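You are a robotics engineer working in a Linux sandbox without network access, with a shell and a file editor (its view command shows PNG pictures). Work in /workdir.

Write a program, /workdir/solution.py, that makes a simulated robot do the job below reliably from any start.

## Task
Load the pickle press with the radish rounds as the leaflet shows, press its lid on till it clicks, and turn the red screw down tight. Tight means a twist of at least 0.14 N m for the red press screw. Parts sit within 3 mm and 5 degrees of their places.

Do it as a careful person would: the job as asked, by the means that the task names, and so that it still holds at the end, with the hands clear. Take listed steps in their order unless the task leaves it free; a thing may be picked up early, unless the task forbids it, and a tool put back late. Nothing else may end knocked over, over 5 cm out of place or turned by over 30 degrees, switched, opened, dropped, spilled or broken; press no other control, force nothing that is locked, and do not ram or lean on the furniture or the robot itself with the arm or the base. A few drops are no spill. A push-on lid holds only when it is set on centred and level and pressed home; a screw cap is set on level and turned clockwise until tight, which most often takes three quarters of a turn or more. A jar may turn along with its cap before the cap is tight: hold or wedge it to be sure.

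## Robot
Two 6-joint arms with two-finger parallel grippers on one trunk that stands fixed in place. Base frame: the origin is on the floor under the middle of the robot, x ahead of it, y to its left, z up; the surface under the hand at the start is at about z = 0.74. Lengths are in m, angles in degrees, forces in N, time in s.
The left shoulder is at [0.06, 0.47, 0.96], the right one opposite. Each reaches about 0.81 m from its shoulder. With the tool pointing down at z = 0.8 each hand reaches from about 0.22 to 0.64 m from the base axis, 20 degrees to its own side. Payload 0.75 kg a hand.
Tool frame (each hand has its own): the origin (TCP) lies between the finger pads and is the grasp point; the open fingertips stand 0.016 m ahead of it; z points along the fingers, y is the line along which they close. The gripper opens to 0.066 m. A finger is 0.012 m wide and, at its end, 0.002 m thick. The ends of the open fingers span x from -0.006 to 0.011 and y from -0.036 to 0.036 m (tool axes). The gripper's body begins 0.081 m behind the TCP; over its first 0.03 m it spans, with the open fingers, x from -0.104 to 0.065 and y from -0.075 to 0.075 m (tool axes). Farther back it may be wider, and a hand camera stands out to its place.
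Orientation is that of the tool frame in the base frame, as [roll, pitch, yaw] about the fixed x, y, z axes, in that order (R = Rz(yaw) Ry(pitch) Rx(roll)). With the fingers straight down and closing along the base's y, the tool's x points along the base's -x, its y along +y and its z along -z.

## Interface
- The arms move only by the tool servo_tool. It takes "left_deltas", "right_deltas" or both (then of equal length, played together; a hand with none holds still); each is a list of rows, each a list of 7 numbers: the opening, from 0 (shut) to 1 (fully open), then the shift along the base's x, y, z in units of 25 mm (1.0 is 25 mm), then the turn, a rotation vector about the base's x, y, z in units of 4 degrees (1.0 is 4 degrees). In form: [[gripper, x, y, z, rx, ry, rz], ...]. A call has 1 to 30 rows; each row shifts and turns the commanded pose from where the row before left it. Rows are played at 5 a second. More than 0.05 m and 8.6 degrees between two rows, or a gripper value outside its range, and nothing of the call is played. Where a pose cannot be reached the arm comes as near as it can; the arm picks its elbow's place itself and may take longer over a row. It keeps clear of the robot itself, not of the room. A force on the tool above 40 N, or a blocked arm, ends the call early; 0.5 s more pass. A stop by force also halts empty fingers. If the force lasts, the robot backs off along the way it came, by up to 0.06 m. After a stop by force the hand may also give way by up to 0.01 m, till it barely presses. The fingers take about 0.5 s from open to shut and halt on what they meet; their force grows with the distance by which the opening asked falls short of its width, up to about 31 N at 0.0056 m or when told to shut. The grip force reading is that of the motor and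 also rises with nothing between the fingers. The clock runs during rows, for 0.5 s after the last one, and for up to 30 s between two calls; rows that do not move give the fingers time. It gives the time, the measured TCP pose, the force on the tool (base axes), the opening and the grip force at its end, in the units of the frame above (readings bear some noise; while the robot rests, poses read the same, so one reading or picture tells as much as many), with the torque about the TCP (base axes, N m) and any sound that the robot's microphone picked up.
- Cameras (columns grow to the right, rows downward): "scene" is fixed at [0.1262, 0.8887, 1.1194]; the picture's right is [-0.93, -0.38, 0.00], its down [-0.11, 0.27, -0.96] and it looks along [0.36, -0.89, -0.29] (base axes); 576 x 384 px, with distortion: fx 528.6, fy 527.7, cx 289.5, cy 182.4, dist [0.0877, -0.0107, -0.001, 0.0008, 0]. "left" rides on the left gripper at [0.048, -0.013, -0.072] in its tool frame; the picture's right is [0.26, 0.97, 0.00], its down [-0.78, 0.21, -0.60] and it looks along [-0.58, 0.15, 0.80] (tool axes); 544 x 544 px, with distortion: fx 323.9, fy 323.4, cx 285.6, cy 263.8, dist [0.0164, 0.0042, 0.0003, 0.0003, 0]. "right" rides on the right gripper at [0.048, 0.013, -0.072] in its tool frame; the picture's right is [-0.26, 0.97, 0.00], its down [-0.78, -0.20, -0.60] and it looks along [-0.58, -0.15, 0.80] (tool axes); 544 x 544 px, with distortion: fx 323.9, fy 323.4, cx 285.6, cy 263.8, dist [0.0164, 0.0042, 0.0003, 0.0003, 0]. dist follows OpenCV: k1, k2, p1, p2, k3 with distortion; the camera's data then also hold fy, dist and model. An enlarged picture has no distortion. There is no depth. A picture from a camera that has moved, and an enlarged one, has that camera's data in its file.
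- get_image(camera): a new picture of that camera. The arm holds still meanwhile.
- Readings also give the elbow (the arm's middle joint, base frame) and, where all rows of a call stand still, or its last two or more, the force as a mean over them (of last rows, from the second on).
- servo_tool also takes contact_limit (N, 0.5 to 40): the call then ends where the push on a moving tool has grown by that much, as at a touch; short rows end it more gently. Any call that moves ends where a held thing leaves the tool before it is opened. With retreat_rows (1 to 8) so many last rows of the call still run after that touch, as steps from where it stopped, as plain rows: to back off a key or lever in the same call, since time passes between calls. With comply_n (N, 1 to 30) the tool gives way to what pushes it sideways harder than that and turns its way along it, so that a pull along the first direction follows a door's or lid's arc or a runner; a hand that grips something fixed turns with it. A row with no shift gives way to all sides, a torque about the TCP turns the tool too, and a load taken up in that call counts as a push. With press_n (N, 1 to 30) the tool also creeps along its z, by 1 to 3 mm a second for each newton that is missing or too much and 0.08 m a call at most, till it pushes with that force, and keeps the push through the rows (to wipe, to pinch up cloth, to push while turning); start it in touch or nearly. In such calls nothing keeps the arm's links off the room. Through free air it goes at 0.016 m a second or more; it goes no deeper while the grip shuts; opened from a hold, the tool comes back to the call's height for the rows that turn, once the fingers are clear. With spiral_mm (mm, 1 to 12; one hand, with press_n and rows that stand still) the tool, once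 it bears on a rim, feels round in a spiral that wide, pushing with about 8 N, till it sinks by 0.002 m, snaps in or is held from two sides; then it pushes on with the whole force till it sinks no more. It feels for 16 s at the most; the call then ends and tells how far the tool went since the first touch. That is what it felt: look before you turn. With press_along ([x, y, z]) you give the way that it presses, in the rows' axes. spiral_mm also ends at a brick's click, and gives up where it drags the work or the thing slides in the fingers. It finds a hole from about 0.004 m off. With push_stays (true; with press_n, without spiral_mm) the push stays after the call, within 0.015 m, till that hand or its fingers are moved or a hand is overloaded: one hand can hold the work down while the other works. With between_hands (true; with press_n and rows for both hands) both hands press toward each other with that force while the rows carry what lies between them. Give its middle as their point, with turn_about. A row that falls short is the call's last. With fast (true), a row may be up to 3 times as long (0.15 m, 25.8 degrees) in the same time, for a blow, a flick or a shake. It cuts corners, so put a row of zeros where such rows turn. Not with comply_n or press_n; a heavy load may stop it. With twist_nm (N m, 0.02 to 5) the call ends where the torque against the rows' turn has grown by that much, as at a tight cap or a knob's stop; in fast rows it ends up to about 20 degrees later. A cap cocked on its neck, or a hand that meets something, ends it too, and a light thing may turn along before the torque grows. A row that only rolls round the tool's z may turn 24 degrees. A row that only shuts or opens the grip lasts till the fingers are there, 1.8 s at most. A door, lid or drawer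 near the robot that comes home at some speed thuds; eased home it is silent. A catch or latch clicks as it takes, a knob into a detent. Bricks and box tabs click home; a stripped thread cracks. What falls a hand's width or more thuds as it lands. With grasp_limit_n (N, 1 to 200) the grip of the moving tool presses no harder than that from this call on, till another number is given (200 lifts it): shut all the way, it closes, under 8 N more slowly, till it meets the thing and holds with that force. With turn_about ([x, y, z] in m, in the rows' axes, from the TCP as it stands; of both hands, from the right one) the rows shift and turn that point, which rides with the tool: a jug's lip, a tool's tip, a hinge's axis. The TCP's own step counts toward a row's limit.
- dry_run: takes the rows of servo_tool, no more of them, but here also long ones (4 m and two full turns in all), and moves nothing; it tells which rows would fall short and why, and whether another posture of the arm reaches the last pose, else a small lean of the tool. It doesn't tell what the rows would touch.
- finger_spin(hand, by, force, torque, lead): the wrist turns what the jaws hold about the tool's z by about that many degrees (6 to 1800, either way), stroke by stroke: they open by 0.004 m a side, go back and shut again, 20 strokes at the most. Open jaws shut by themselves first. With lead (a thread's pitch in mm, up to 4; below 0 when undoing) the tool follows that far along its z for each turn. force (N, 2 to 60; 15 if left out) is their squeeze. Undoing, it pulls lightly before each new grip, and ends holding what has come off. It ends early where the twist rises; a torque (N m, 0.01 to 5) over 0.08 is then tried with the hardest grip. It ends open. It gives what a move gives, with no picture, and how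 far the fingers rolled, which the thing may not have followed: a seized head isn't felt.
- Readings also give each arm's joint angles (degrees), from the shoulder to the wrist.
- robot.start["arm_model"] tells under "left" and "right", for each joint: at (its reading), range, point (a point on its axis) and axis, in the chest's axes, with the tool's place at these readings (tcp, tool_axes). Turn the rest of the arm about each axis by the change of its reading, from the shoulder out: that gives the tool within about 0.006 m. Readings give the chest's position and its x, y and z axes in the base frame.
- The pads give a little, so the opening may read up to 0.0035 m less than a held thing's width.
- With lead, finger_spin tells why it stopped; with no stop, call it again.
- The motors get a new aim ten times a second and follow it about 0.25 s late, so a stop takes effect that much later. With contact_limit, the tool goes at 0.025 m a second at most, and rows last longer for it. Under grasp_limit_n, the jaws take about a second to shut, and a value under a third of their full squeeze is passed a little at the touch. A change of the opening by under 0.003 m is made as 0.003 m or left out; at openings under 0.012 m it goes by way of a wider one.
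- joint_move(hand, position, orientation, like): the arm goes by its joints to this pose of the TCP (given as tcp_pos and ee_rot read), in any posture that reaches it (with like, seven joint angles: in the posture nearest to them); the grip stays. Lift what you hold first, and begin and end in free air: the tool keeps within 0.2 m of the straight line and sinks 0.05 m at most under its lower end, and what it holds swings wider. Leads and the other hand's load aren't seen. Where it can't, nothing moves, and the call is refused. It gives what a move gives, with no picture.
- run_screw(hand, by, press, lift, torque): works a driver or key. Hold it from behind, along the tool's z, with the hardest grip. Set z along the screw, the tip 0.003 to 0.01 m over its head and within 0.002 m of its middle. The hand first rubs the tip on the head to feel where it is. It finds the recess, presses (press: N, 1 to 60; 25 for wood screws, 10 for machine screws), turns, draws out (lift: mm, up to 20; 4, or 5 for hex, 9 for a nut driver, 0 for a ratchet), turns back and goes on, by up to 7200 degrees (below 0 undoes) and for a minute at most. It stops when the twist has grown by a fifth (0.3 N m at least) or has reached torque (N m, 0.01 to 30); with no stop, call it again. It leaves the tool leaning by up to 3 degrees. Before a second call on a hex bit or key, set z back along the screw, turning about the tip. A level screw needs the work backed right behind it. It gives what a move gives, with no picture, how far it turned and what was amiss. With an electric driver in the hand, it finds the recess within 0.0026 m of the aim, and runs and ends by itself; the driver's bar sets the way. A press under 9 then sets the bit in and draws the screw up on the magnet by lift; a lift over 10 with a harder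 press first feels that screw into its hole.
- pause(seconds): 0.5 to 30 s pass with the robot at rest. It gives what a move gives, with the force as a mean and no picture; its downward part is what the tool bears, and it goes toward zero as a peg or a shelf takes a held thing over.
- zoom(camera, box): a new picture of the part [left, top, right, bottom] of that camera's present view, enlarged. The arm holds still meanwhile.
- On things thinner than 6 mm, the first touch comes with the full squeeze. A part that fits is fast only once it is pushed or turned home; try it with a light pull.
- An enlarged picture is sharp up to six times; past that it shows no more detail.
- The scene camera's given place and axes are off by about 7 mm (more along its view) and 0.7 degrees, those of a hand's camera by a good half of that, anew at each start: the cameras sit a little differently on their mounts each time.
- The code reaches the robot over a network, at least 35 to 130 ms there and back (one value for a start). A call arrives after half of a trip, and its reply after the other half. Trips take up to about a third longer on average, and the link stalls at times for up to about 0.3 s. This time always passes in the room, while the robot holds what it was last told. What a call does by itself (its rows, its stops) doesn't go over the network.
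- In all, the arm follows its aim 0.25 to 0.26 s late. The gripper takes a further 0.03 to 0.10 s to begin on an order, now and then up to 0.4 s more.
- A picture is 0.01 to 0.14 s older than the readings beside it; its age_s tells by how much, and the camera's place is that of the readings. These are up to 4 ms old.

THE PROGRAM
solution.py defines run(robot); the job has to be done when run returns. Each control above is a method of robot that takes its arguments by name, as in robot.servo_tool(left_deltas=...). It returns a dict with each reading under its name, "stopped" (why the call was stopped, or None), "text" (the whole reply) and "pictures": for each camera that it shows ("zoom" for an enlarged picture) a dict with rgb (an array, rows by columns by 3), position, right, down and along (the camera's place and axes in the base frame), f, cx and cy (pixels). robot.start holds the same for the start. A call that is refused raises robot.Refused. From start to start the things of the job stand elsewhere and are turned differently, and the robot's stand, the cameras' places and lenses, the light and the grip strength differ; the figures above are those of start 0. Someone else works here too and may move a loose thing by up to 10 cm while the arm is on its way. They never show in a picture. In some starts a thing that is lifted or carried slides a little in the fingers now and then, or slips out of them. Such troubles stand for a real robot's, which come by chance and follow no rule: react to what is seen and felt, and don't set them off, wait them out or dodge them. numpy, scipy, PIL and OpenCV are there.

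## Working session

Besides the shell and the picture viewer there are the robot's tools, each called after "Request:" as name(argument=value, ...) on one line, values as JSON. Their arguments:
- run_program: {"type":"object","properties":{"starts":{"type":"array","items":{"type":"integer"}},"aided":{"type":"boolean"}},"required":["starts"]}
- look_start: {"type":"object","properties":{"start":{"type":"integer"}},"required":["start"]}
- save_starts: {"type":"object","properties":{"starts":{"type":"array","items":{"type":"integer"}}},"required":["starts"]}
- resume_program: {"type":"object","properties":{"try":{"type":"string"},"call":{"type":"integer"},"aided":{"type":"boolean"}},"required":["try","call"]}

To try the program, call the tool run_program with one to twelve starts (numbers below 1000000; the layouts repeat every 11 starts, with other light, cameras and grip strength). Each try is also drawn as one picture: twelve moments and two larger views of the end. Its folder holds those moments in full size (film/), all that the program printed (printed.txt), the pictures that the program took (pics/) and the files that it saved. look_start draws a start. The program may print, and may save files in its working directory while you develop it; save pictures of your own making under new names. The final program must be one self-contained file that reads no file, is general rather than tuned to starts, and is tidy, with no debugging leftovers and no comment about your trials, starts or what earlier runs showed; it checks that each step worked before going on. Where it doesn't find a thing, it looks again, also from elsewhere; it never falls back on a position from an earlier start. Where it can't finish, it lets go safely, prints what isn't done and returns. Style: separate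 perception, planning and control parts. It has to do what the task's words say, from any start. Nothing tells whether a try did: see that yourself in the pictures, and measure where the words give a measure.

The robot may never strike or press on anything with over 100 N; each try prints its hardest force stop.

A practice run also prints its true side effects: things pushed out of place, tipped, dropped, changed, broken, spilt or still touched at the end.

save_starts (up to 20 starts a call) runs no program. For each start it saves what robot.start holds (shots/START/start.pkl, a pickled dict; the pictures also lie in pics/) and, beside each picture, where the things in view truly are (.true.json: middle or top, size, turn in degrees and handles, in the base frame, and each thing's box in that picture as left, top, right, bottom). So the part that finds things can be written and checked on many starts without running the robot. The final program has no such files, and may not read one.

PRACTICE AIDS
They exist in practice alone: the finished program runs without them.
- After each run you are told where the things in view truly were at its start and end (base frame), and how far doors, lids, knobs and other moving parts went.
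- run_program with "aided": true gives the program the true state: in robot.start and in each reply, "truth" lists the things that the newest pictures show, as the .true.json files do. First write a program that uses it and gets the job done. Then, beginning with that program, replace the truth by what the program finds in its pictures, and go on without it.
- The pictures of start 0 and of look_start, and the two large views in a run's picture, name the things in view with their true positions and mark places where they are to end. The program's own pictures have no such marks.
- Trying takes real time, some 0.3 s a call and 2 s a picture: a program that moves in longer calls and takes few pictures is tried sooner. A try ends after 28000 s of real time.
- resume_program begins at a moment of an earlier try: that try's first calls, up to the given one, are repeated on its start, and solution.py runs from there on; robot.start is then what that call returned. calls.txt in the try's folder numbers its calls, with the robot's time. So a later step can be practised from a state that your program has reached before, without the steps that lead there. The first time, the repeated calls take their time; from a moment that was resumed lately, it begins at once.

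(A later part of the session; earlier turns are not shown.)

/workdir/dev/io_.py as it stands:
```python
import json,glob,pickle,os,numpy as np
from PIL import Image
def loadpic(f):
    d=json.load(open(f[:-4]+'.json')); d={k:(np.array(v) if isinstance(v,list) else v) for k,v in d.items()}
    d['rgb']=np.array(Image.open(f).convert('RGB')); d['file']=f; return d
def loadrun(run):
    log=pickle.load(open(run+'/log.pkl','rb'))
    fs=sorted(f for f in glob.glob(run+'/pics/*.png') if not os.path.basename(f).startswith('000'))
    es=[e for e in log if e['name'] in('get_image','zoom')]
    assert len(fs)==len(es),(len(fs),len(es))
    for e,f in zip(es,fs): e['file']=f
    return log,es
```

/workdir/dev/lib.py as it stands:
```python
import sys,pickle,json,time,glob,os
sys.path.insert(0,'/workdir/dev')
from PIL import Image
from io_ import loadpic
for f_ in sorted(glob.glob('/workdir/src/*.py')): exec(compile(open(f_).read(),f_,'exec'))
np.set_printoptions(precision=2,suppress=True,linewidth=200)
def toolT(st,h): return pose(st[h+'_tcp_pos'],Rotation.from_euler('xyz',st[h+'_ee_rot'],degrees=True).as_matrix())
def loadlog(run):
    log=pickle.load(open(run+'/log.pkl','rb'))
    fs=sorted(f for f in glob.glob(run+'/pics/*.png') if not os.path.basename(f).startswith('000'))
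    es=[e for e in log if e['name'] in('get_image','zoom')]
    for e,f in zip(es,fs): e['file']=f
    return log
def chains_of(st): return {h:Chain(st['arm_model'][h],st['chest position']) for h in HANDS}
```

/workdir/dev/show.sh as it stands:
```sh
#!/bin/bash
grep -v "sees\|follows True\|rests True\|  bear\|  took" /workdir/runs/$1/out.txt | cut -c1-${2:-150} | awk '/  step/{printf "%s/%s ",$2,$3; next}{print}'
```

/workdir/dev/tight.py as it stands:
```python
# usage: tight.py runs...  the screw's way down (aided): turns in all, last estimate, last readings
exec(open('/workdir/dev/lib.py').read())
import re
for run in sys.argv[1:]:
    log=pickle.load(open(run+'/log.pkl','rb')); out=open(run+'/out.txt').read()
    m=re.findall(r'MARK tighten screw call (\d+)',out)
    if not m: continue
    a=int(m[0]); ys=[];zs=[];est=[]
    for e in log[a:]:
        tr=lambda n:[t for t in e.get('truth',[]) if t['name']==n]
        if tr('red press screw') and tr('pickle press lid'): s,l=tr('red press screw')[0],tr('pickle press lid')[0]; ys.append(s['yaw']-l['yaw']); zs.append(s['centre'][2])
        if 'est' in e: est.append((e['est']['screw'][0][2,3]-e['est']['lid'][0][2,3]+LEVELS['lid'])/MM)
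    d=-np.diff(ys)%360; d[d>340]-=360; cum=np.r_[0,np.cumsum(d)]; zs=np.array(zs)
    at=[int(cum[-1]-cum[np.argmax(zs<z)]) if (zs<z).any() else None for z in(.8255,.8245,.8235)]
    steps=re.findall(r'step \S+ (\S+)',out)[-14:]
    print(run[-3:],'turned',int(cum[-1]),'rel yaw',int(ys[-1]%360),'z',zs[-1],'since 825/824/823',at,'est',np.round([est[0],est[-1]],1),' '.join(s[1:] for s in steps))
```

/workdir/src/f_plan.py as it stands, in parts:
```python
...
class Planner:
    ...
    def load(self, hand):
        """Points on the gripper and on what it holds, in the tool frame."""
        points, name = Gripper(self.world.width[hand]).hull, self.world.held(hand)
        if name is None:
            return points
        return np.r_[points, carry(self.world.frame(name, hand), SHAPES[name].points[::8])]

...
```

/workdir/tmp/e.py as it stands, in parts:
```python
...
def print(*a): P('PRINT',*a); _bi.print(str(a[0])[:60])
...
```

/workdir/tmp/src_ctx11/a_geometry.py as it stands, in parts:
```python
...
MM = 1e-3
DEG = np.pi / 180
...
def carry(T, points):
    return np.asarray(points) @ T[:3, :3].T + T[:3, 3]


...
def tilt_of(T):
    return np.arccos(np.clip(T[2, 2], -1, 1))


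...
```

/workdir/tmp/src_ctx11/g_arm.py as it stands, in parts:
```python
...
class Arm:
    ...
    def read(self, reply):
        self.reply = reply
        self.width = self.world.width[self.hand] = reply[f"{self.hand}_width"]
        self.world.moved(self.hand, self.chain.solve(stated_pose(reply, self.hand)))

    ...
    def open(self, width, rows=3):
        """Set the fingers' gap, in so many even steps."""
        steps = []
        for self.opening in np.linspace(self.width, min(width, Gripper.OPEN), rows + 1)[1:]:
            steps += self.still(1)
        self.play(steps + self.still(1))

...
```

```bash
cd /workdir; export OMP_NUM_THREADS=1; python3 dev/fin.py runs/052_* 2>&1 | grep -v Warn | cut -c1-150; python3 dev/tight.py runs/052_* | cut -c1-170; bash dev/show.sh 052_start221 190 | grep -B4 -A6 "PRINT the left"; grep -n "MARK stand_screw" -A200 runs/052_start228/out.txt | grep -v "sees \(lid\|tub\)" | sed '/MARK tighten/q' | cut -c1-140
```

```text
220 early [1.5 1.4 0.7 0.8] late [1.5 1.5 1.4 1.1] from rack [0.4 1.  0.8 1.4] shift [ 0.4 -0. ] rack [ 0.6 -1. ] [ 0.7 -0.8] drags 3
221 early [2.5 1.7 2.5 2.4] late [3.5 2.8 3.4 3.2] from rack [2.  1.5 1.9 1.7] shift [ 0.1 -1. ] rack [ 0.7 -1.1] [ 0.5 -1.4] drags 4
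222 early [1.4 0.5 1.5 0.9] late [1.1 0.7 1.3 0.7] from rack [1.  1.7 0.2 1.7] shift [-0.1 -0.5] rack [1.  0.9] [1.  0.1] drags 3
223 early [0.6 1.2 0.8 1.4] late [0.5 1.1 0.6 1.1] from rack [0.8 2.  0.8 0.7] shift [0.1 0.4] rack [ 1.  -0.8] [ 1.  -0.6] drags 5
224 early [2.  1.6 0.9 0.1] late [2.2 1.3 1.  0.1] from rack [1.5 0.6 1.6 1.1] shift [-0. -0.] rack [0.7 1. ] [0.5 1. ] drags 2
225 early [1.4 0.6 2.  0.3] late [1.  1.4 2.1 0.7] from rack [2.2 0.8 1.5 0.7] shift [ 0.5 -0.3] rack [ 1.  -0.5] [ 1.2 -0.8] drags 2
226 early [0.9 1.8 1.4 0.9] late [0.6 1.3 1.3 1.1] from rack [1.1 1.7 1.8 1.5] shift [0. 0.] rack [0.2 0.5] [0.1 0.7] drags 4
227 early [1.3 1.2 0.5 0. ] late [1.4 0.8 0.7 0.5] from rack [1.4 0.7 0.8 0.5] shift [ 0.1 -0.2] rack [-0.4  0.5] [-0.   0.1] drags 4
228 early [0.6 0.6 0.4 1.4] late [0.3 0.3 0.3 1.3] from rack [1.3 0.9 1.  0.7] shift [-0.1  0. ] rack [ 0.9 -1.2] [ 0.7 -1. ] drags 3
229 early [1.6 1.6 1.6 1.7] late [1.5 2.1 1.2 1.9] from rack [0.1 1.1 0.8 0.4] shift [0.6 0.3] rack [ 1. -1.] [ 1.2 -1. ] drags 2
230 early [0.7 1.7 1.6 0.7] late [0.4 1.5 1.5 0.5] from rack [0.8 1.  1.2 1.1] shift [-0.4  0.1] rack [ 1.2 -0.2] [ 1.  -0.4] drags 3
220 turned 2160 rel yaw 180 z 0.823 since 825/824/823 [470, 298, 122] est [106.5  96.2] .05 .01 0.03 .02 .02 .03 .03 0.01 .00 0.19 0.02 .03 .01 .44
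221 turned 2175 rel yaw 345 z 0.823 since 825/824/823 [465, 264, 69] est [106.6  96.5] .00 .03 0.02 0.02 .00 .01 0.03 .00 .01 .00 .01 .01 .12 .50
222 turned 2175 rel yaw 225 z 0.823 since 825/824/823 [515, 314, 119] est [107.   96.6] .01 .03 .00 .22 .23 .24 .25 .27 .28 .23 .24 .24 .24 .35
223 turned 2174 rel yaw 135 z 0.823 since 825/824/823 [485, 278, 82] est [106.8  96.5] .00 .23 .24 .24 .17 .25 .22 .24 .25 .21 .21 .23 .23 .39
224 turned 2161 rel yaw 239 z 0.823 since 825/824/823 [507, 306, 109] est [107.1  96.3] .02 0.01 0.01 .01 .03 .00 0.01 0.03 .02 .00 .07 .28 .27 .46
225 turned 2160 rel yaw 292 z 0.823 since 825/824/823 [451, 315, 106] est [106.6  96.4] .16 .25 .25 .17 .09 .24 .19 .25 .15 .22 .27 .26 .10 .45
226 turned 2161 rel yaw 0 z 0.823 since 825/824/823 [510, 310, 115] est [107.   96.6] 0.02 0.01 .00 .02 .02 .01 .02 0.01 0.01 .01 0.01 .01 .19 .36
227 turned 2160 rel yaw 60 z 0.823 since 825/824/823 [500, 300, 104] est [107.2  96.5] 0.02 .03 .00 0.01 .02 .01 .01 .03 0.01 .02 .02 .18 .24 .37
228 turned 2175 rel yaw 75 z 0.823 since 825/824/823 [483, 283, 87] est [107.2  96.4] .23 .21 .23 .23 .22 .21 .22 .22 .21 .19 .25 .24 .24 .36
229 turned 2159 rel yaw 90 z 0.823 since 825/824/823 [476, 275, 79] est [107.   96.5] 0.01 .01 .02 0.02 0.01 0.01 .00 0.03 .24 .23 .23 .25 .31 .39
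230 turned 2174 rel yaw 76 z 0.823 since 825/824/823 [488, 289, 93] est [107.2  96.5] .03 .01 0.03 .05 .02 0.02 .01 0.01 .00 0.01 0.01 0.03 .22 .42
[122]   inspect {'radish 3': True} [array([-27.2,  27.9,  10.3,  -0.1,  -0.5,   0. ])]
MARK lay_round radish 2 call 122
[122] TAKE radish 2 4.0 left radish head -110 vert 30 
  [127] servo_tool {'left hand out of reach, approached as far as the arm can': 'row 17 (row 17: joint 2 at its end (1 is at the shoulder); short by 0.006 m and 0.0 degrees)'}
PRINT the left arm was stopped: left hand out of reach, approached as far as the arm can; trying again
[127] LET_GO
[129] RELOCATE radish 2
[133] TAKE radish 2 4.4 right radish head 10 vert 3 
[156]   inspect {'radish 2': True} [array([ 27.5, -26.3,  10.4,   0.1,  -0.7,  -0. ])]
RAD right 12.9 0.1 23.9 4.0 2.8 0.3 1.5 -0.9 1.0 0.5 True
[156] DRAG radish 2
411:MARK stand_screw screw call 297
412-[297] TAKE screw 3.5 left screw head 90 vert 35 
413-    [299] left sees screw: True 71/75 s=2 [ 0.3 -0.4 -1.  -0.1  0.2  0.3]
414-    [301] left sees screw: True 92/97 s=0 [ 0.1  0.2 -0.   0.  -0.2  0.1]
415-[303]   follows True [ 0.6  0.8 -0.5  0.1 -0.1  0.2]
416-    [306] left sees screw: True 86/89 s=2 [1.2 2.  0.2 0.1 0.8 0.7]
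417-[306]   took 0.0466 [-0.3 -0.8 -0.3  0.7 -0.2  0.5]
419-    [309] left sees screw: True 91/91 s=0 [-0.   0.1 -0.2 -0.3 -0.5  0. ]
420-    [312] right sees screw: True 48/63 s=2 [-0.7  0.4 -1.3 -0.1 -0.2 -0.3]
423-    [313] left sees screw: True 89/90 s=6 [-0.1  0.2 -0.6 -0.2  0.   0.1]
424-[319]   follows False [ 1.4 -1.9  8.6 -0.3 -0.6 -0.2]
426-    [323] left sees screw: True 91/91 s=1 [-0.1  0.1 -0.5 -0.3 -0.3  0. ]
427-    [326] right sees screw: True 50/62 s=1 [-0.8  0.9 -0.3 -0.2 -0.2 -0.4]
430-    [327] left sees screw: True 88/90 s=5 [-0.1  0.2 -0.5 -0.2 -0.1  0. ]
431-[330]   follows False [ 0.3 -0.3  5.  -0.1 -0.1 -0.1]
433-    [334] left sees screw: True 91/91 s=0 [-0.1  0.2 -0.4 -0.4 -0.1  0. ]
434-    [337] right sees screw: True 49/62 s=4 [-0.9  1.1 -1.5 -0.1 -0.3 -0.6]
437-    [338] left sees screw: True 87/89 s=5 [-0.1  0.2 -0.4 -0.3  0.   0.1]
438-[342]   follows False [-0.2  0.   5.4 -0.5 -0.1 -0.1]
439-PRINT the screw doesn't go into the lid; trying again
440-[343] LET_GO
441-[343] PUT_DOWN left
443-    [346] left sees screw: True 84/90 s=1 [-0.1  0.1 -0.2 -0.1  0.1  0. ]
444-    [350] left sees screw: True 85/88 s=0 [ 1.  -0.2  0.1  0.3 -0.2  0.2]
445-[350] RELOCATE screw
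447-[352] TAKE screw 1.9 left screw head -90 vert 33 
448-    [355] left sees screw: True 78/84 s=1 [ 0.3  0.7 -0.5  0.4 -0.5  0.5]
449-    [357] left sees screw: True 91/101 s=1 [-0.1 -0.5 -0.4  0.1  0.1 -0. ]
450-[358]   follows True [0.  0.9 1.1 0.1 0.1 0.3]
451-    [361] left sees screw: True 83/98 s=1 [-0.8  0.7  0.2  0.2 -0.1 -0.1]
452-[361]   took 0.0466 [ 0.1  1.4  0.4 -0.2  0.1  0. ]
454-    [364] left sees screw: True 57/96 s=0 [-0.1  0.1  0.1 -0.2 -0.3 -0.1]
455-    [367] right sees screw: True 84/94 s=2 [-0.7 -1.   1.2 -0.   0.2 -0.1]
458-    [368] left sees screw: True 57/98 s=2 [-0.1  0.  -0.3  0.1 -0.  -0. ]
459-[370]   follows True [-1.1 -0.4  1.8 -0.1  0.2 -0.1]
460-    [372] left sees screw: True 51/69 s=0 [-0.1  0.1 -0.4  0.4 -0.4 -0.2]
461-[372]   rests True [ 0.5 -0.   2.5  0.3  0.4 -0.5]
463-    [377] left sees screw: True 65/65 s=2 [-0.1  0.4 -1.3 -0.   0.4 -0.4]
464-    [378] left sees screw: True 69/69 s=1 [-0.1  0.1 -0.6 -0.  -0.1  0. ]
465-[378]   inspect {'screw': True} [array([ -0.1,  -0. , 107.2,   0.1,  -0. ,  -0.1])]
466-MARK tighten screw call 378
```

```bash
cd /workdir; export OMP_NUM_THREADS=1; cat dev/tl.py | head -30; python3 - <<'EOF'
exec(open('/workdir/dev/lib.py').read())
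log=pickle.load(open('runs/052_start228/log.pkl','rb'))
for e in log[312:344]+log[367:373]:
    tr=lambda n:[t for t in e.get('truth',[]) if t['name']==n]
    s,l=tr('red press screw'),tr('pickle press lid')
    est=''
    if 'est' in e: est=np.round((carry(e['est']['screw'][0],[0,0,-.0126])-e['est']['lid'][0][:3,3])*1000,1), np.round(tilt_of(e['est']['screw'][0])/DEG,1)
    print(e['n'],e['name'][:5],s and l and np.round((np.array(s[0]['centre'])-l[0]['centre']+[0,0,.017])*1000),s and s[0]['tilt'],l and l[0]['centre'],e.get('left_force'),est)
log=pickle.load(open('runs/052_start221/log.pkl','rb'))
print(log[0]['arm_model']['left']['range']); print([log[k]['left_joint angles'] for k in (125,127)], log[127]['left_tcp_pos'])
EOF
```

```text
# usage: tl.py run first last  : true timeline (aided)
exec(open('/workdir/dev/lib.py').read())
log=pickle.load(open(sys.argv[1]+'/log.pkl','rb')); a,b=int(sys.argv[2]),int(sys.argv[3]); last=None; lastn=-9
for e in log[a:b+1]:
    tr=lambda n:[t for t in e.get('truth',[]) if t['name']==n]
    if not tr('pickle press tub'): continue
    t=tr('pickle press tub')[0]; c=np.array(t['centre']); rs=tr('radish round')
    rel=lambda n:(np.array(tr(n)[0]['centre'])-c)/MM if tr(n) else np.full(3,np.nan)
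    R=rz(wrap(t['yaw'],90)*DEG)[:2,:2]; ps=np.array([(np.array(r['centre'])-c)[:2]@R/MM for r in rs]).reshape(-1,2); m=(ps-28*np.sign(ps)).mean(0)@R.T
    s=np.r_[m,rel('drain rack')[:2],rel('pressure plate')[:2]]
    if last is None or np.nanmax(np.abs(s-last))>float(sys.argv[4]) or e['n']-lastn>=int(sys.argv[5]):
        h=[k[:-7] for k in e['args'] if k.endswith('deltas')]; h=h[0] if h else None
        print(e['n'],'%.0fs'%e.get('time',0),e['name'][:5],'rad%d'%len(rs),np.round(m,1),'rack',s[2:4],'plate',rel('pressure plate'),[x['tilt'] for x in tr('pressure plate')],'tub',c[:2]*1000,t['yaw'],t['tilt'],'screw %.0f'%rel('red press screw')[2],h and e[h+'_force'],h and e[h+'_wrist_torque'][2]); last=s; lastn=e['n']
312 zoom [ 2.  0. 68.] 0 [0.46, 0.05, 0.816] None (array([ 1.6,  0.9, 68.1]), np.float64(0.4))
313 get_i [ 2.  0. 68.] 0 [0.46, 0.05, 0.816] None (array([ 2.6,  0.2, 68.3]), np.float64(0.4))
314 servo [ 2. -1. 68.] 0 [0.46, 0.05, 0.816] [-2.5, 6.1, -1.0] 
315 servo [ 2. -1. 67.] 0 [0.46, 0.05, 0.816] [3.1, -6.3, -0.7] 
316 servo [ 1.  0. 64.] 0 [0.46, 0.05, 0.816] [-2.7, 3.1, -2.1] 
317 servo [ 2. -2. 68.] 0 [0.46, 0.05, 0.816] [-1.7, 3.9, -1.0] 
318 servo [ 2. -1. 66.] 0 [0.46, 0.05, 0.816] [2.4, -5.7, -0.6] 
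319 servo [ 2. -3. 62.] 1 [0.46, 0.05, 0.816] [-5.3, 9.9, 1.1] 
320 servo [ 2. -3. 93.] 1 [0.46, 0.05, 0.816] [2.2, -4.0, -1.3] 
321 servo [ 2. -3. 93.] 1 [0.46, 0.05, 0.816] [2.5, -5.8, -0.6] 
322 servo [ 0. -1. 88.] 0 [0.46, 0.05, 0.816] [2.7, -6.2, -2.0] 
323 get_i [ 0. -1. 88.] 0 [0.46, 0.05, 0.816] None (array([ 0.1,  0. , 88.5]), np.float64(0.5))
324 servo [ 1. -1. 68.] 0 [0.46, 0.05, 0.816] [2.9, -7.0, -0.8] 
325 servo [ 1. -1. 68.] 0 [0.46, 0.05, 0.816] [1.6, -6.0, -1.8] 
326 zoom [ 1. -1. 68.] 0 [0.46, 0.05, 0.816] None (array([ 1. , -0.7, 68. ]), np.float64(0.5))
327 get_i [ 1. -1. 68.] 0 [0.46, 0.05, 0.816] None (array([ 1.8, -0.5, 68.1]), np.float64(0.4))
328 servo [ 1. -1. 68.] 0 [0.46, 0.05, 0.816] [-5.6, 11.2, 0.1] 
329 servo [ 1. -1. 66.] 0 [0.46, 0.05, 0.816] [1.9, -5.2, -1.5] 
330 servo [ 1.  0. 58.] 0 [0.46, 0.049, 0.816] [0.8, -4.9, 0.7] 
331 servo [ 1. -1. 89.] 0 [0.46, 0.049, 0.816] [2.1, -4.5, -1.1] 
332 servo [ 2. -1. 89.] 0 [0.46, 0.049, 0.816] [3.2, -8.8, -0.7] 
333 servo [ 1.  0. 86.] 0 [0.46, 0.049, 0.816] [0.3, 0.0, -2.3] 
334 get_i [ 1.  0. 86.] 0 [0.46, 0.049, 0.816] None (array([ 0.3, -0.1, 86.3]), np.float64(0.6))
335 servo [ 1.  0. 68.] 0 [0.46, 0.049, 0.816] [-5.3, 10.5, -1.3] 
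336 servo [ 2. -1. 68.] 0 [0.46, 0.049, 0.816] [-2.9, 7.5, -0.5] 
337 zoom [ 2. -1. 69.] 0 [0.46, 0.049, 0.816] None (array([ 0.6,  0. , 68.2]), np.float64(0.3))
338 get_i [ 2. -1. 69.] 0 [0.46, 0.049, 0.816] None (array([ 1.6, -0.8, 68.9]), np.float64(0.4))
339 servo [ 2. -2. 68.] 0 [0.46, 0.049, 0.816] [-1.8, 2.7, -0.6] 
340 servo [ 2. -2. 64.] 0 [0.46, 0.049, 0.816] [3.1, -6.3, -2.3] 
341 servo [ 2. -1. 66.] 0 [0.46, 0.049, 0.816] [-2.1, 2.2, -0.9] 
342 servo [ 0. -1. 59.] 0 [0.461, 0.049, 0.816] [-4.3, 7.7, 1.1] 
343 servo [ 0. -1. 89.] 0 [0.461, 0.049, 0.816] [0.5, -1.1, -1.2] 
367 zoom [ 2.  1. 66.] 0 [0.461, 0.049, 0.816] None (array([ 2. ,  0.1, 66.8]), np.float64(0.3))
368 get_i [ 2.  1. 66.] 0 [0.461, 0.049, 0.816] None (array([ 2.9,  0.5, 66.3]), np.float64(0.2))
369 servo [ 0.  1. 65.] 0 [0.461, 0.049, 0.816] [1.0, -2.1, -1.3] 
370 servo [ 0.  0. 55.] 0 [0.461, 0.049, 0.816] [-2.7, 1.3, -0.7] 
371 servo [ 0.  0. 37.] 0 [0.461, 0.049, 0.816] [-2.2, 0.2, -1.4] 
372 get_i [ 0.  0. 37.] 0 [0.461, 0.049, 0.816] None (array([ 0.5,  0.2, 37. ]), np.float64(0.4))
[[-175.0, 175.0], [-104.0, 70.0], [0.0, 0.0], [2.0, 178.0], [-175.0, 175.0], [-105.0, 126.0], [-175.0, 175.0]]
[[68.5, 58.2, 0.0, 45.6, 16.2, 48.2, -53.8], [72.5, 69.8, 0.0, 25.5, -0.3, 63.2, -49.8]] [0.2635, -0.1725, 0.7939]
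```

```bash
cd /workdir; export OMP_NUM_THREADS=1; grep "MARK\|inspect\|DRAG" runs/052_start221/out.txt | cut -c1-210 | tail -16; a=$(grep "MARK cover" runs/052_start221/out.txt | awk '{print $NF}'); python3 dev/tl.py runs/052_start221 $a 598 0.9 25 2>/dev/null | cut -c1-150
```

```text
[156] DRAG radish 2
[206]   inspect {'radish 2': True} [array([ 26.8, -27.6,  10.2,   0.8,   0. ,  -0. ])]
[206] DRAG radish 2
[256]   inspect {'radish 2': True} [array([ 27.3, -27.8,  10.1,   0.8,   0.1,   0. ])]
MARK lay_round radish 4 call 256
[283]   inspect {'radish 4': True} [array([28.2, 27.9, 10.4,  0.3,  0.1,  0. ])]
MARK cover_rounds plate call 283
[286]   inspect {'radish 1': True, 'radish 2': True, 'radish 3': True, 'radish 4': True} [array([-27.2, -28.8,  10.3,   0.4,  -1.3,  -0. ]), array([ 27.5, -28.2,  10.2,   0.8,   0.1,   0. ]), array([-27.3,  27.
[312]   inspect {'plate': True} [array([ 0.1,  0.6, 31.5, -0. , -0.1, -0. ])]
MARK lay_out screw call 312
MARK insert lid call 312
[351]   inspect {'lid': True} [array([-0. , -0. , 59.7, -0.2, -0.5, 90. ])]
MARK press_lid lid call 351
MARK stand_screw screw call 360
[402]   inspect {'screw': True} [array([  0.1,  -0. , 107.3,   0.3,  -0.7,   0.6])]
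MARK tighten screw call 402
283 0s get_i rad4 [-0.3 -0.7] rack [ 1. -1.] plate [-154.  161.  -22.] [0] tub [444. -46.] -94.0 0 screw -12 None None
293 514s servo rad4 [-0.3 -0.7] rack [ 1. -1.] plate [-155.  160.   16.] [0] tub [444. -46.] -94.0 0 screw -12 [5.8, 14.7, -1.4] 0.02
295 519s servo rad4 [-0.3 -0.7] rack [ 1. -1.] plate [ 3. -2. 86.] [8] tub [444. -46.] -94.0 0 screw -12 [1.8, 1.5, -2.1] 0.09
297 526s servo rad4 [-0.3 -0.7] rack [ 1. -1.] plate [ 2. -2. 87.] [8] tub [444. -46.] -94.0 0 screw -12 [-1.9, 15.4, -3.2] 0.07
299 528s servo rad4 [-0.3 -0.7] rack [ 1. -1.] plate [ 1.  0. 59.] [8] tub [444. -46.] -94.0 0 screw -12 [1.1, 0.4, -2.6] 0.04
300 531s servo rad4 [-0.3 -0.7] rack [ 1. -1.] plate [ 1.  1. 59.] [8] tub [444. -46.] -94.0 0 screw -12 [2.6, -4.4, 0.9] -0.04
303 534s servo rad4 [-0.3 -0.7] rack [ 1. -1.] plate [ 0.  2. 46.] [7] tub [444. -46.] -94.0 0 screw -12 [-1.2, -1.7, -1.3] 0.03
304 538s servo rad4 [-0.3 -0.7] rack [ 0. -1.] plate [-1.  0. 32.] [1] tub [443. -46.] -94.0 0 screw -12 [-1.9, -2.9, -1.5] 0.07
305 541s servo rad4 [-0.3 -0.7] rack [ 0. -1.] plate [ 0.  0. 10.] [1] tub [443. -46.] -94.0 0 screw -12 [3.3, 3.3, -1.0] 0.1
307 542s servo rad4 [-0.3 -0.7] rack [ 0. -1.] plate [ 0.  1. 10.] [0] tub [443. -46.] -94.0 0 screw -12 [-6.0, -5.3, -0.5] -0.04
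331 597s servo rad4 [ 0.7 -1.5] rack [ 1. -1.] plate [ 1.  0. 10.] [0] tub [441. -44.] -94.0 0 screw -12 [-0.9, 1.0, 0.9] -0.01
332 600s servo rad4 [-0.3 -1.8] rack [ 0. -2.] plate [ 0.  0. 10.] [0] tub [442. -44.] -94.0 0 screw -12 [5.5, -7.7, -1.1] -0.01
342 614s servo rad4 [ 0.2 -1.8] rack [ 1. -2.] plate [ 0.  0. 10.] [0] tub [442. -44.] -94.0 0 screw -12 [6.1, -7.9, -1.4] -0.02
343 618s servo rad4 [ 0.2 -1.8] rack [ 1. -1.] plate [ 0.  0. 10.] [0] tub [441. -43.] -94.0 0 screw -12 [-0.8, 0.9, -0.8] 0.02
359 653s servo rad4 [-0.  -1.3] rack [ 0. -1.] plate [ 0.  0. 10.] [0] tub [442. -45.] -94.0 0 screw -12 [5.9, 6.4, -0.3] -0.01
384 709s servo rad4 [-0.  -1.3] rack [ 0. -1.] plate [ 0.  0. 10.] [0] tub [442. -45.] -94.0 0 screw -18 [-2.1, 1.4, -0.1] 0.03
395 735s servo rad4 [ 0.7 -1.8] rack [ 1. -1.] plate [ 1.  0. 10.] [0] tub [441. -44.] -94.0 0 screw 61 [2.4, -3.6, -0.8] -0.15
410 774s servo rad4 [ 0.7 -2. ] rack [ 1. -1.] plate [ 1. -1. 10.] [0] tub [441. -44.] -94.0 0 screw 62 [5.1, 6.6, -0.6] -0.03
412 777s servo rad4 [ 0.7 -2.8] rack [ 1. -2.] plate [ 1. -1. 10.] [0] tub [441. -43.] -94.0 0 screw 61 [-7.3, -8.5, 20.1] 0.06
416 782s servo rad4 [ 1.  -2.5] rack [ 1. -1.] plate [ 1. -1. 10.] [0] tub [441. -43.] -94.0 0 screw 61 [-6.4, -7.3, 17.5] 0.13
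417 787s servo rad4 [ 0.2 -2.3] rack [ 1. -1.] plate [ 0. -1. 10.] [0] tub [441. -44.] -94.0 0 screw 60 [-3.0, -2.5, 15.2] 0.16
418 791s servo rad4 [ 1.  -1.8] rack [ 1. -1.] plate [ 1.  0. 10.] [0] tub [440. -45.] -94.0 0 screw 60 [-0.9, -1.3, 15.0] 0.14
419 795s servo rad4 [ 1.  -2.5] rack [ 1. -2.] plate [ 1. -1. 10.] [0] tub [440. -44.] -95.0 0 screw 59 [-0.3, -1.3, 20.0] 0.11
420 797s servo rad4 [ 0.2 -2.3] rack [ 0. -1.] plate [ 0. -1. 10.] [0] tub [441. -44.] -95.0 0 screw 59 [-2.2, -5.8, 18.5] 0.14
430 820s servo rad4 [ 0.2 -2.5] rack [ 0. -2.] plate [ 0. -1. 10.] [0] tub [441. -43.] -95.0 0 screw 59 [4.2, 5.1, 0.2] -0.01
433 825s servo rad4 [ 0.2 -2.3] rack [ 0. -1.] plate [ 0. -1. 10.] [0] tub [441. -43.] -95.0 0 screw 59 [-1.2, -1.4, 22.3] 0.03
437 830s servo rad4 [ 0.2 -2.3] rack [ 1. -1.] plate [ 0. -1. 10.] [0] tub [441. -43.] -95.0 0 screw 59 [-7.1, -8.8, 19.3] 0.09
439 838s servo rad4 [ 0.2 -2. ] rack [ 1. -1.] plate [ 1. -1. 10.] [0] tub [441. -43.] -95.0 0 screw 58 [-5.6, -6.5, 18.5] 0.1
451 868s servo rad4 [ 0.2 -2. ] rack [ 1. -1.] plate [ 1.  0. 10.] [0] tub [441. -43.] -95.0 0 screw 58 [-7.4, -9.1, 17.3] 0.08
452 870s servo rad4 [ 0.5 -2.7] rack [ 1. -2.] plate [ 1. -1. 10.] [0] tub [441. -42.] -95.0 0 screw 58 [5.6, 2.7, 20.9] 0.09
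455 874s servo rad4 [ 1.  -2.2] rack [ 1. -1.] plate [ 1. -1. 10.] [0] tub [441. -42.] -95.0 0 screw 58 [3.9, 3.7, 20.5] 0.13
469 910s servo rad4 [ 0.2 -2.2] rack [ 0. -1.] plate [ 0. -1. 10.] [0] tub [441. -41.] -95.0 0 screw 56 [-3.2, -4.9, 0.2] 0.13
471 913s servo rad4 [ 1.  -2.7] rack [ 1. -1.] plate [ 1. -1. 10.] [0] tub [440. -41.] -95.0 0 screw 56 [-5.6, -6.0, 0.5] 0.04
477 925s servo rad4 [ 0.5 -2. ] rack [ 1. -1.] plate [ 0.  0. 10.] [0] tub [440. -42.] -95.0 0 screw 56 [-3.6, -4.7, 16.5] 0.13
478 929s servo rad4 [ 0.7 -2.5] rack [ 1. -1.] plate [ 1. -1. 10.] [0] tub [439. -42.] -96.0 0 screw 55 [7.4, 6.5, 18.8] 0.1
481 936s servo rad4 [ 0.5 -2.8] rack [ 1. -1.] plate [ 0. -1. 10.] [0] tub [437. -44.] -96.0 0 screw 55 [10.2, 11.0, -0.7] -0.1
501 974s servo rad4 [ 0.7 -2.3] rack [ 1. -1.] plate [ 1. -1. 10.] [0] tub [437. -43.] -96.0 0 screw 55 [0.3, -1.1, 22.0] 0.08
504 978s servo rad4 [ 0.7 -3. ] rack [ 1. -2.] plate [ 1. -2. 10.] [0] tub [437. -42.] -96.0 0 screw 55 [-2.6, -2.9, 19.2] 0.08
526 1026s servo rad4 [ 0.7 -2.5] rack [ 1. -1.] plate [ 1. -1. 10.] [0] tub [437. -40.] -97.0 0 screw 53 [7.0, 8.4, 1.6] -0.05
530 1032s servo rad4 [ 0.7 -2.2] rack [1. 0.] plate [ 1. -1. 10.] [0] tub [437. -40.] -97.0 0 screw 53 [1.8, 0.2, 20.6] 0.11
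531 1034s servo rad4 [ 1.  -3.2] rack [ 1. -1.] plate [ 1. -2. 10.] [0] tub [437. -39.] -97.0 0 screw 53 [0.0, -1.3, 19.1] 0.14
535 1044s servo rad4 [ 0.5 -3. ] rack [ 1. -1.] plate [ 0. -2. 10.] [0] tub [437. -39.] -97.0 0 screw 52 [-3.7, -5.5, 18.0] 0.1
536 1048s servo rad4 [ 0.3 -3. ] rack [ 0. -1.] plate [ 0. -2. 10.] [0] tub [437. -39.] -97.0 0 screw 52 [-3.6, -7.3, 16.7] 0.12
537 1051s servo rad4 [ 0.3 -3. ] rack [ 0. -1.] plate [ 0. -1. 10.] [0] tub [437. -39.] -97.0 0 screw 52 [8.6, 7.8, 0.2] 0.0
554 1084s servo rad4 [ 0.8 -3.3] rack [ 1. -1.] plate [ 1. -2. 10.] [0] tub [436. -38.] -97.0 0 screw 52 [9.7, 10.4, -0.3] -0.07
556 1086s servo rad4 [ 0.3 -2.5] rack [ 0. -1.] plate [ 0. -1. 10.] [0] tub [436. -39.] -97.0 0 screw 52 [-7.0, -8.8, -0.1] -0.03
557 1088s servo rad4 [ 0.3 -3.3] rack [ 0. -2.] plate [ 0. -2. 10.] [0] tub [436. -38.] -97.0 0 screw 52 [-6.1, -9.6, 18.0] 0.0
559 1091s servo rad4 [ 0.3 -3.3] rack [ 0. -1.] plate [ 0. -2. 10.] [0] tub [436. -38.] -97.0 0 screw 52 [-4.6, -7.4, 19.0] 0.12
561 1094s servo rad4 [ 0.3 -3. ] rack [ 0. -1.] plate [ 0. -1. 10.] [0] tub [436. -38.] -97.0 0 screw 52 [-3.7, -4.8, 19.8] 0.11
562 1098s servo rad4 [ 0.3 -3.3] rack [ 0. -1.] plate [ 0. -2. 10.] [0] tub [436. -38.] -97.0 0 screw 51 [6.3, 6.7, 17.4] 0.14
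563 1102s servo rad4 [ 0.8 -3.3] rack [ 1. -2.] plate [ 1. -2. 10.] [0] tub [435. -38.] -97.0 0 screw 51 [4.5, 1.8, 17.7] 0.11
564 1106s servo rad4 [ 0.8 -3.3] rack [ 1. -1.] plate [ 1. -2. 10.] [0] tub [435. -38.] -97.0 0 screw 50 [-0.2, -2.3, 18.5] 0.1
565 1108s servo rad4 [ 0.5 -3.3] rack [ 1. -2.] plate [ 0. -2. 10.] [0] tub [435. -38.] -97.0 0 screw 50 [-2.6, -4.1, -0.1] -0.03
566 1110s servo rad4 [ 0.3 -3.3] rack [ 0. -2.] plate [ 0. -2. 10.] [0] tub [435. -38.] -97.0 0 screw 50 [-5.6, -8.7, -2.1] -0.08
576 1133s servo rad4 [ 0.3 -3.3] rack [ 1. -1.] plate [ 0. -2. 10.] [0] tub [435. -38.] -97.0 0 screw 50 [5.2, 5.8, 0.0] -0.04
579 1138s servo rad4 [ 0.5 -3.3] rack [ 1. -1.] plate [ 1. -2. 10.] [0] tub [435. -38.] -97.0 0 screw 50 [-1.9, -1.8, 21.0] 0.01
581 1140s servo rad4 [ 0.5 -3. ] rack [ 1. -1.] plate [ 1. -1. 10.] [0] tub [435. -38.] -97.0 0 screw 50 [-7.4, -9.0, 18.9] 0.11
588 1158s servo rad4 [ 0.  -3.5] rack [ 0. -2.] plate [ 0. -2. 10.] [0] tub [436. -37.] -99.0 0 screw 50 [3.9, 2.5, 23.6] 0.61
```

```bash
cd /workdir; ls start0 start0/pics; cat shots/0/pics/000_scene.true.json | head -c 1500
```

```text
start0:
pics

start0/pics:
000_left.json
000_left.png
000_right.json
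000_right.png
000_scene.json
000_scene.png
{"time_s": 0.0, "things": [{"name": "pickle press tub", "centre": [0.442, 0.082, 0.773], "size": [0.116, 0.116, 0.066], "yaw": -90.0, "tilt": 0, "foot_top_z": [0.74, 0.806], "box": [255, 190, 340, 256]}, {"name": "drain rack", "centre": [0.31, 0.095, 0.753], "size": [0.106, 0.106, 0.025], "yaw": -88.0, "tilt": 0, "foot_top_z": [0.74, 0.765], "box": [330, 229, 407, 271]}, {"name": "pressure plate", "centre": [0.314, 0.222, 0.751], "size": [0.105, 0.105, 0.022], "yaw": -88.0, "tilt": 0, "foot_top_z": [0.74, 0.762], "box": [299, 263, 389, 312]}, {"name": "radish round", "centre": [0.35, -0.068, 0.755], "size": [0.039, 0.039, 0.022], "yaw": -105.0, "tilt": 15, "foot_top_z": [0.738, 0.772], "box": [361, 202, 382, 217]}, {"name": "radish round", "centre": [0.576, 0.023, 0.751], "size": [0.039, 0.039, 0.022], "yaw": 79.0, "tilt": 0, "foot_top_z": [0.74, 0.762], "box": [236, 202, 256, 220]}, {"name": "radish round", "centre": [0.408, -0.05, 0.759], "size": [0.039, 0.039, 0.022], "yaw": -90.0, "tilt": 0, "foot_top_z": [0.748, 0.77], "box": [330, 198, 350, 215]}, {"name": "radish round", "centre": [0.58, -0.048, 0.751], "size": [0.039, 0.039, 0.022], "yaw": 79.0, "tilt": 0, "foot_top_z": [0.74, 0.762], "box": [250, 192, 269, 207]}, {"name": "pickle press lid", "centre": [0.455, 0.261, 0.757], "size": [0.116, 0.116, 0.034], "yaw": -86.0, "tilt": 0, "foot_top_z": [0.74, 0.774], "box": [191, 253, 295, 304]}, {"name": "red press screw", "centre": [0.598, 0.239, 0.761], "size": [0.048, 0.04
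```

View /workdir/runs/052_start221/film.png

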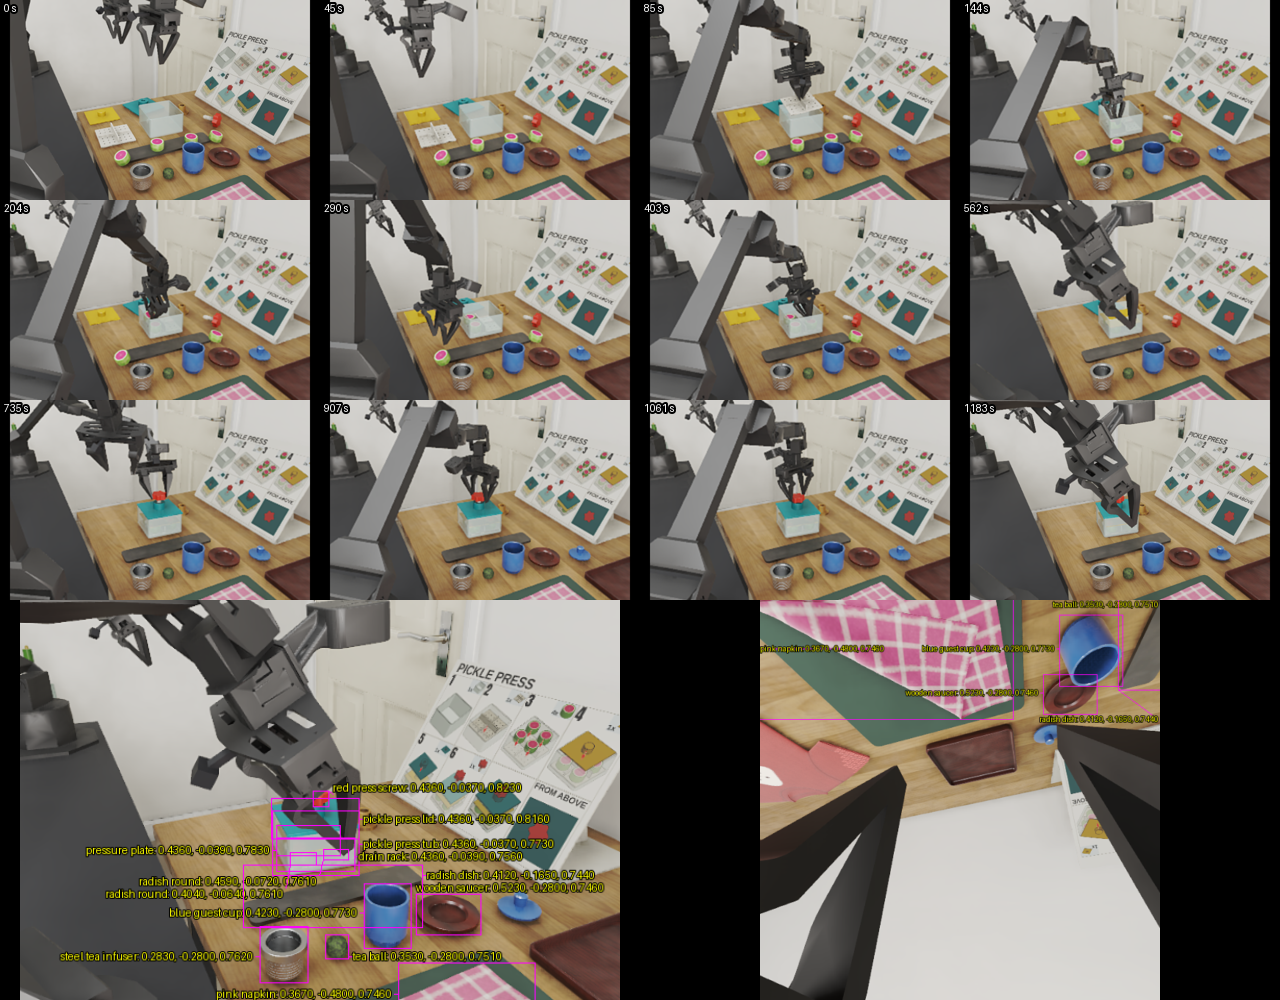

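```bash
cd /workdir; export OMP_NUM_THREADS=1; cat > dev/phases.py <<'EOF'
# mean true radish offset (world axes, mm) at each phase boundary, with the tub's travel in the phase
exec(open('/workdir/dev/lib.py').read())
import re
allr=[]
for run in sys.argv[1:]:
    log=pickle.load(open(run+'/log.pkl','rb')); out=open(run+'/out.txt').read()
    ms=[re.findall(r'MARK %s call (\d+)'%k,out) for k in('cover_rounds plate','lay_out screw','press_lid lid','stand_screw screw','tighten screw')]
    if not all(ms): continue
    ms=[int(m[0]) for m in ms]; ms[0]=int(re.findall(r'\[(\d+)\] TAKE plate',out)[-1]); ms+=[ms[-1]+28,len(log)-1]
    S=np.full((len(log),6),np.nan)
    for e in log[ms[0]:]:
        tr=lambda n:[t for t in e.get('truth',[]) if t['name']==n]
        if not tr('pickle press tub') or len(tr('radish round'))<4: continue
        c=np.array(tr('pickle press tub')[0]['centre'])[:2]; r=np.mean([t['centre'][:2] for t in tr('radish round')],0)
        S[e['n']]=np.r_[r-c,c,np.array(tr('drain rack')[0]['centre'][:2])-c if tr('drain rack') else [np.nan]*2]/MM
    at=lambda n:S[np.flatnonzero(np.isfinite(S[:,0]))[np.argsort(np.abs(np.flatnonzero(np.isfinite(S[:,0]))-n))[:8]]].mean(0)
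    V=np.array([at(n) for n in ms]); hand=re.findall(r'TAKE lid \S+ (\w)',out)[-1]; V[:,1::2]*=-1 if hand=='l' else 1
    f=lambda v:'(%4.1f %4.1f)'%tuple(v)
    print(run[-3:],hand,f(V[0,:2]),'rack',f(V[0,4:]),'|',' '.join(f(d[:2])+'%3.0f%3.0f'%tuple(d[2:4]) for d in np.diff(V,axis=0)),'=',f(V[-1,:2])); allr.append(V)
A=np.array(allr); D=np.diff(A,axis=1)
print('start mean',A[:,0,:2].mean(0),'sd',A[:,0,:2].std(0),'rack',np.nanmean(A[:,0,4:],0)); print('phase mean',D[...,:2].mean(0).ravel(),'\nphase sd',D[...,:2].std(0).ravel(),'\ntub',D[...,2:4].mean(0).ravel()); print('end',A[:,-1,:2].mean(0),A[:,-1,:2].std(0),'rack',np.nanmean(A[:,-1,4:],0))
EOF
python3 dev/phases.py runs/052_* runs/048_* runs/045_* runs/040_* 2>&1 | cut -c1-170
```

```text
220 l (-0.2 -0.0) rack ( 0.0  1.0) | (-0.5  0.8)  0 -1 ( 0.3  0.0) -1  0 ( 0.0  0.0)  0  0 ( 0.8  0.0)  0  0 ( 0.0  0.0)  0  0 ( 0.2  0.0) -6 -1 = ( 0.5  0.8)
221 l (-0.3  0.7) rack ( 1.0  1.0) | ( 0.0  0.0) -1  0 ( 0.5  0.3) -1 -1 (-0.2  0.2)  0  0 ( 0.7  0.6) -1 -1 (-0.5  0.6)  0 -0 (-0.2  1.2) -5 -6 = ( 0.0  3.5)
222 l (-0.3 -1.0) rack ( 0.0 -1.0) | (-0.2  0.0)  1  0 ( 1.0  0.0)  0  1 (-0.2  0.0)  1 -1 (-0.1  0.3)  0 -0 ( 0.0 -0.1)  0 -1 ( 0.5  0.6) -3 -2 = ( 0.7 -0.3)
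223 l ( 0.2  0.3) rack ( 1.0  1.0) | (-0.2  0.0)  0 -1 ( 0.2  0.8)  0  0 (-0.2 -0.2)  0  0 ( 0.2 -0.8)  0  0 ( 0.3  0.8)  0 -2 ( 0.0 -0.3) -6  4 = ( 0.5  0.5)
224 l ( 0.7 -1.2) rack ( 1.0 -1.0) | (-0.8  1.0)  0  1 ( 0.3 -0.2)  0  0 ( 0.0  0.0)  0  0 (-0.5  0.0)  0 -1 ( 0.5 -0.4)  0 -0 (-0.0 -0.1) 12 -1 = ( 0.2 -1.0)
225 l ( 0.7  0.3) rack ( 2.0  1.0) | (-0.2  0.0)  0  0 (-0.8 -0.3)  0  0 ( 0.1  0.3) -0  0 ( 0.1  0.3)  0  1 (-0.3 -0.5) -1  2 ( 0.8  1.0) -3  1 = ( 0.5  1.0)
226 l (-0.5 -0.3) rack ( 0.0 -1.0) | ( 0.3  1.0)  0 -1 ( 0.0  0.0)  0  1 ( 0.0  0.0)  0  0 (-0.5 -1.0) -1  1 ( 0.2  0.7) -1  1 (-0.4 -0.2)-10 18 = (-1.0  0.3)
227 r (-0.7 -1.0) rack ( 0.0  0.0) | ( 0.3  0.8) -1 -1 ( 0.7  0.5)  0 -1 (-0.2  0.3)  0  0 (-0.0  0.0)  1  1 (-0.8 -0.1)  1  0 ( 0.6 -0.9) -1  5 = (-0.2 -0.5)
228 l ( 0.7 -0.0) rack ( 1.0  1.0) | (-0.5  0.0)  0  0 (-0.2  1.0)  0 -1 ( 0.0  0.0)  0  0 ( 0.8 -1.0)  1  1 (-0.2  0.8)  1 -1 (-0.3 -0.5)  0  3 = ( 0.2  0.3)
229 l ( 0.2  1.3) rack ( 1.0  1.0) | ( 0.2 -0.3)  0  0 ( 0.5  0.5)  0  0 ( 0.0  0.0)  0  0 (-0.3 -0.3)  0  1 (-0.1 -0.4) -3 -1 ( 0.9 -0.1) -8 -0 = ( 1.5  0.8)
230 l ( 0.2 -0.3) rack ( 1.0 -0.0) | (-0.2  0.0)  0  0 ( 1.0  1.0) -1 -1 ( 0.2 -0.2)  0  0 ( 0.0 -0.3)  0  2 (-0.2  0.1)  0  0 (-0.8  0.2)  2 -6 = ( 0.2  0.5)
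153 l (-0.0  0.8) rack ( 1.0  1.0) | (-0.2  0.0)  0  0 (-0.2 -0.5)  0  0 ( 0.0  0.0)  0  0 ( 1.0  0.3)  0  0 ( 0.0  0.3)  0  0 (-0.5  0.2) -1-15 = (-0.0  1.0)
159 l ( 0.2 -1.5) rack ( 1.0 -1.0) | (-0.2  1.0)  0  0 ( 0.3  0.0) -1 -1 ( 0.0  0.2)  0  0 ( 0.0  0.1)  0  1 (-0.3 -0.3)  0  1 (-0.2 -0.5)  9  3 = (-0.3 -1.0)
170 l (-1.3  0.8) rack (-1.0 -0.0) | ( 0.5 -0.5) -1  0 (-0.3 -0.3)  0 -1 ( 0.0  0.0)  0  0 (-0.2 -0.3)  1  1 ( 0.2  0.0)  0 -1 ( 0.3  2.0)  4 -9 = (-0.7  1.8)
181 l ( 0.5  0.0) rack ( 1.0 -1.0) | (-0.2  0.0)  0  0 ( 0.5  1.0)  0  0 ( 0.0  0.0)  0  0 ( 0.2 -0.0) -1  1 (-0.8 -0.4)  1 -0 ( 0.3 -0.8)  1  9 = ( 0.5 -0.3)
192 l ( 0.2 -0.7) rack ( 0.0 -1.0) | (-0.2  0.3)  0  1 (-0.0  0.3) -1 -1 ( 0.9  0.0) -1  0 ( 0.1 -0.3) -0  0 (-0.9 -0.1) -1  1 ( 0.4  0.4)  4  1 = ( 0.5 -0.3)
start mean [ 0.05 -0.12] sd [0.55 0.78] rack [0.63 0.06]
phase mean [-0.16  0.25  0.23  0.25  0.03  0.03  0.14 -0.16 -0.18  0.05  0.09  0.14] 
phase sd [0.32 0.47 0.46 0.48 0.24 0.13 0.43 0.44 0.4  0.42 0.46 0.74] 
tub [-0.12 -0.13 -0.31 -0.31 -0.02 -0.04  0.02  0.48 -0.19 -0.06 -0.69  0.19]
end [0.2  0.44] [0.57 1.07] rack [0.63 0.37]
```

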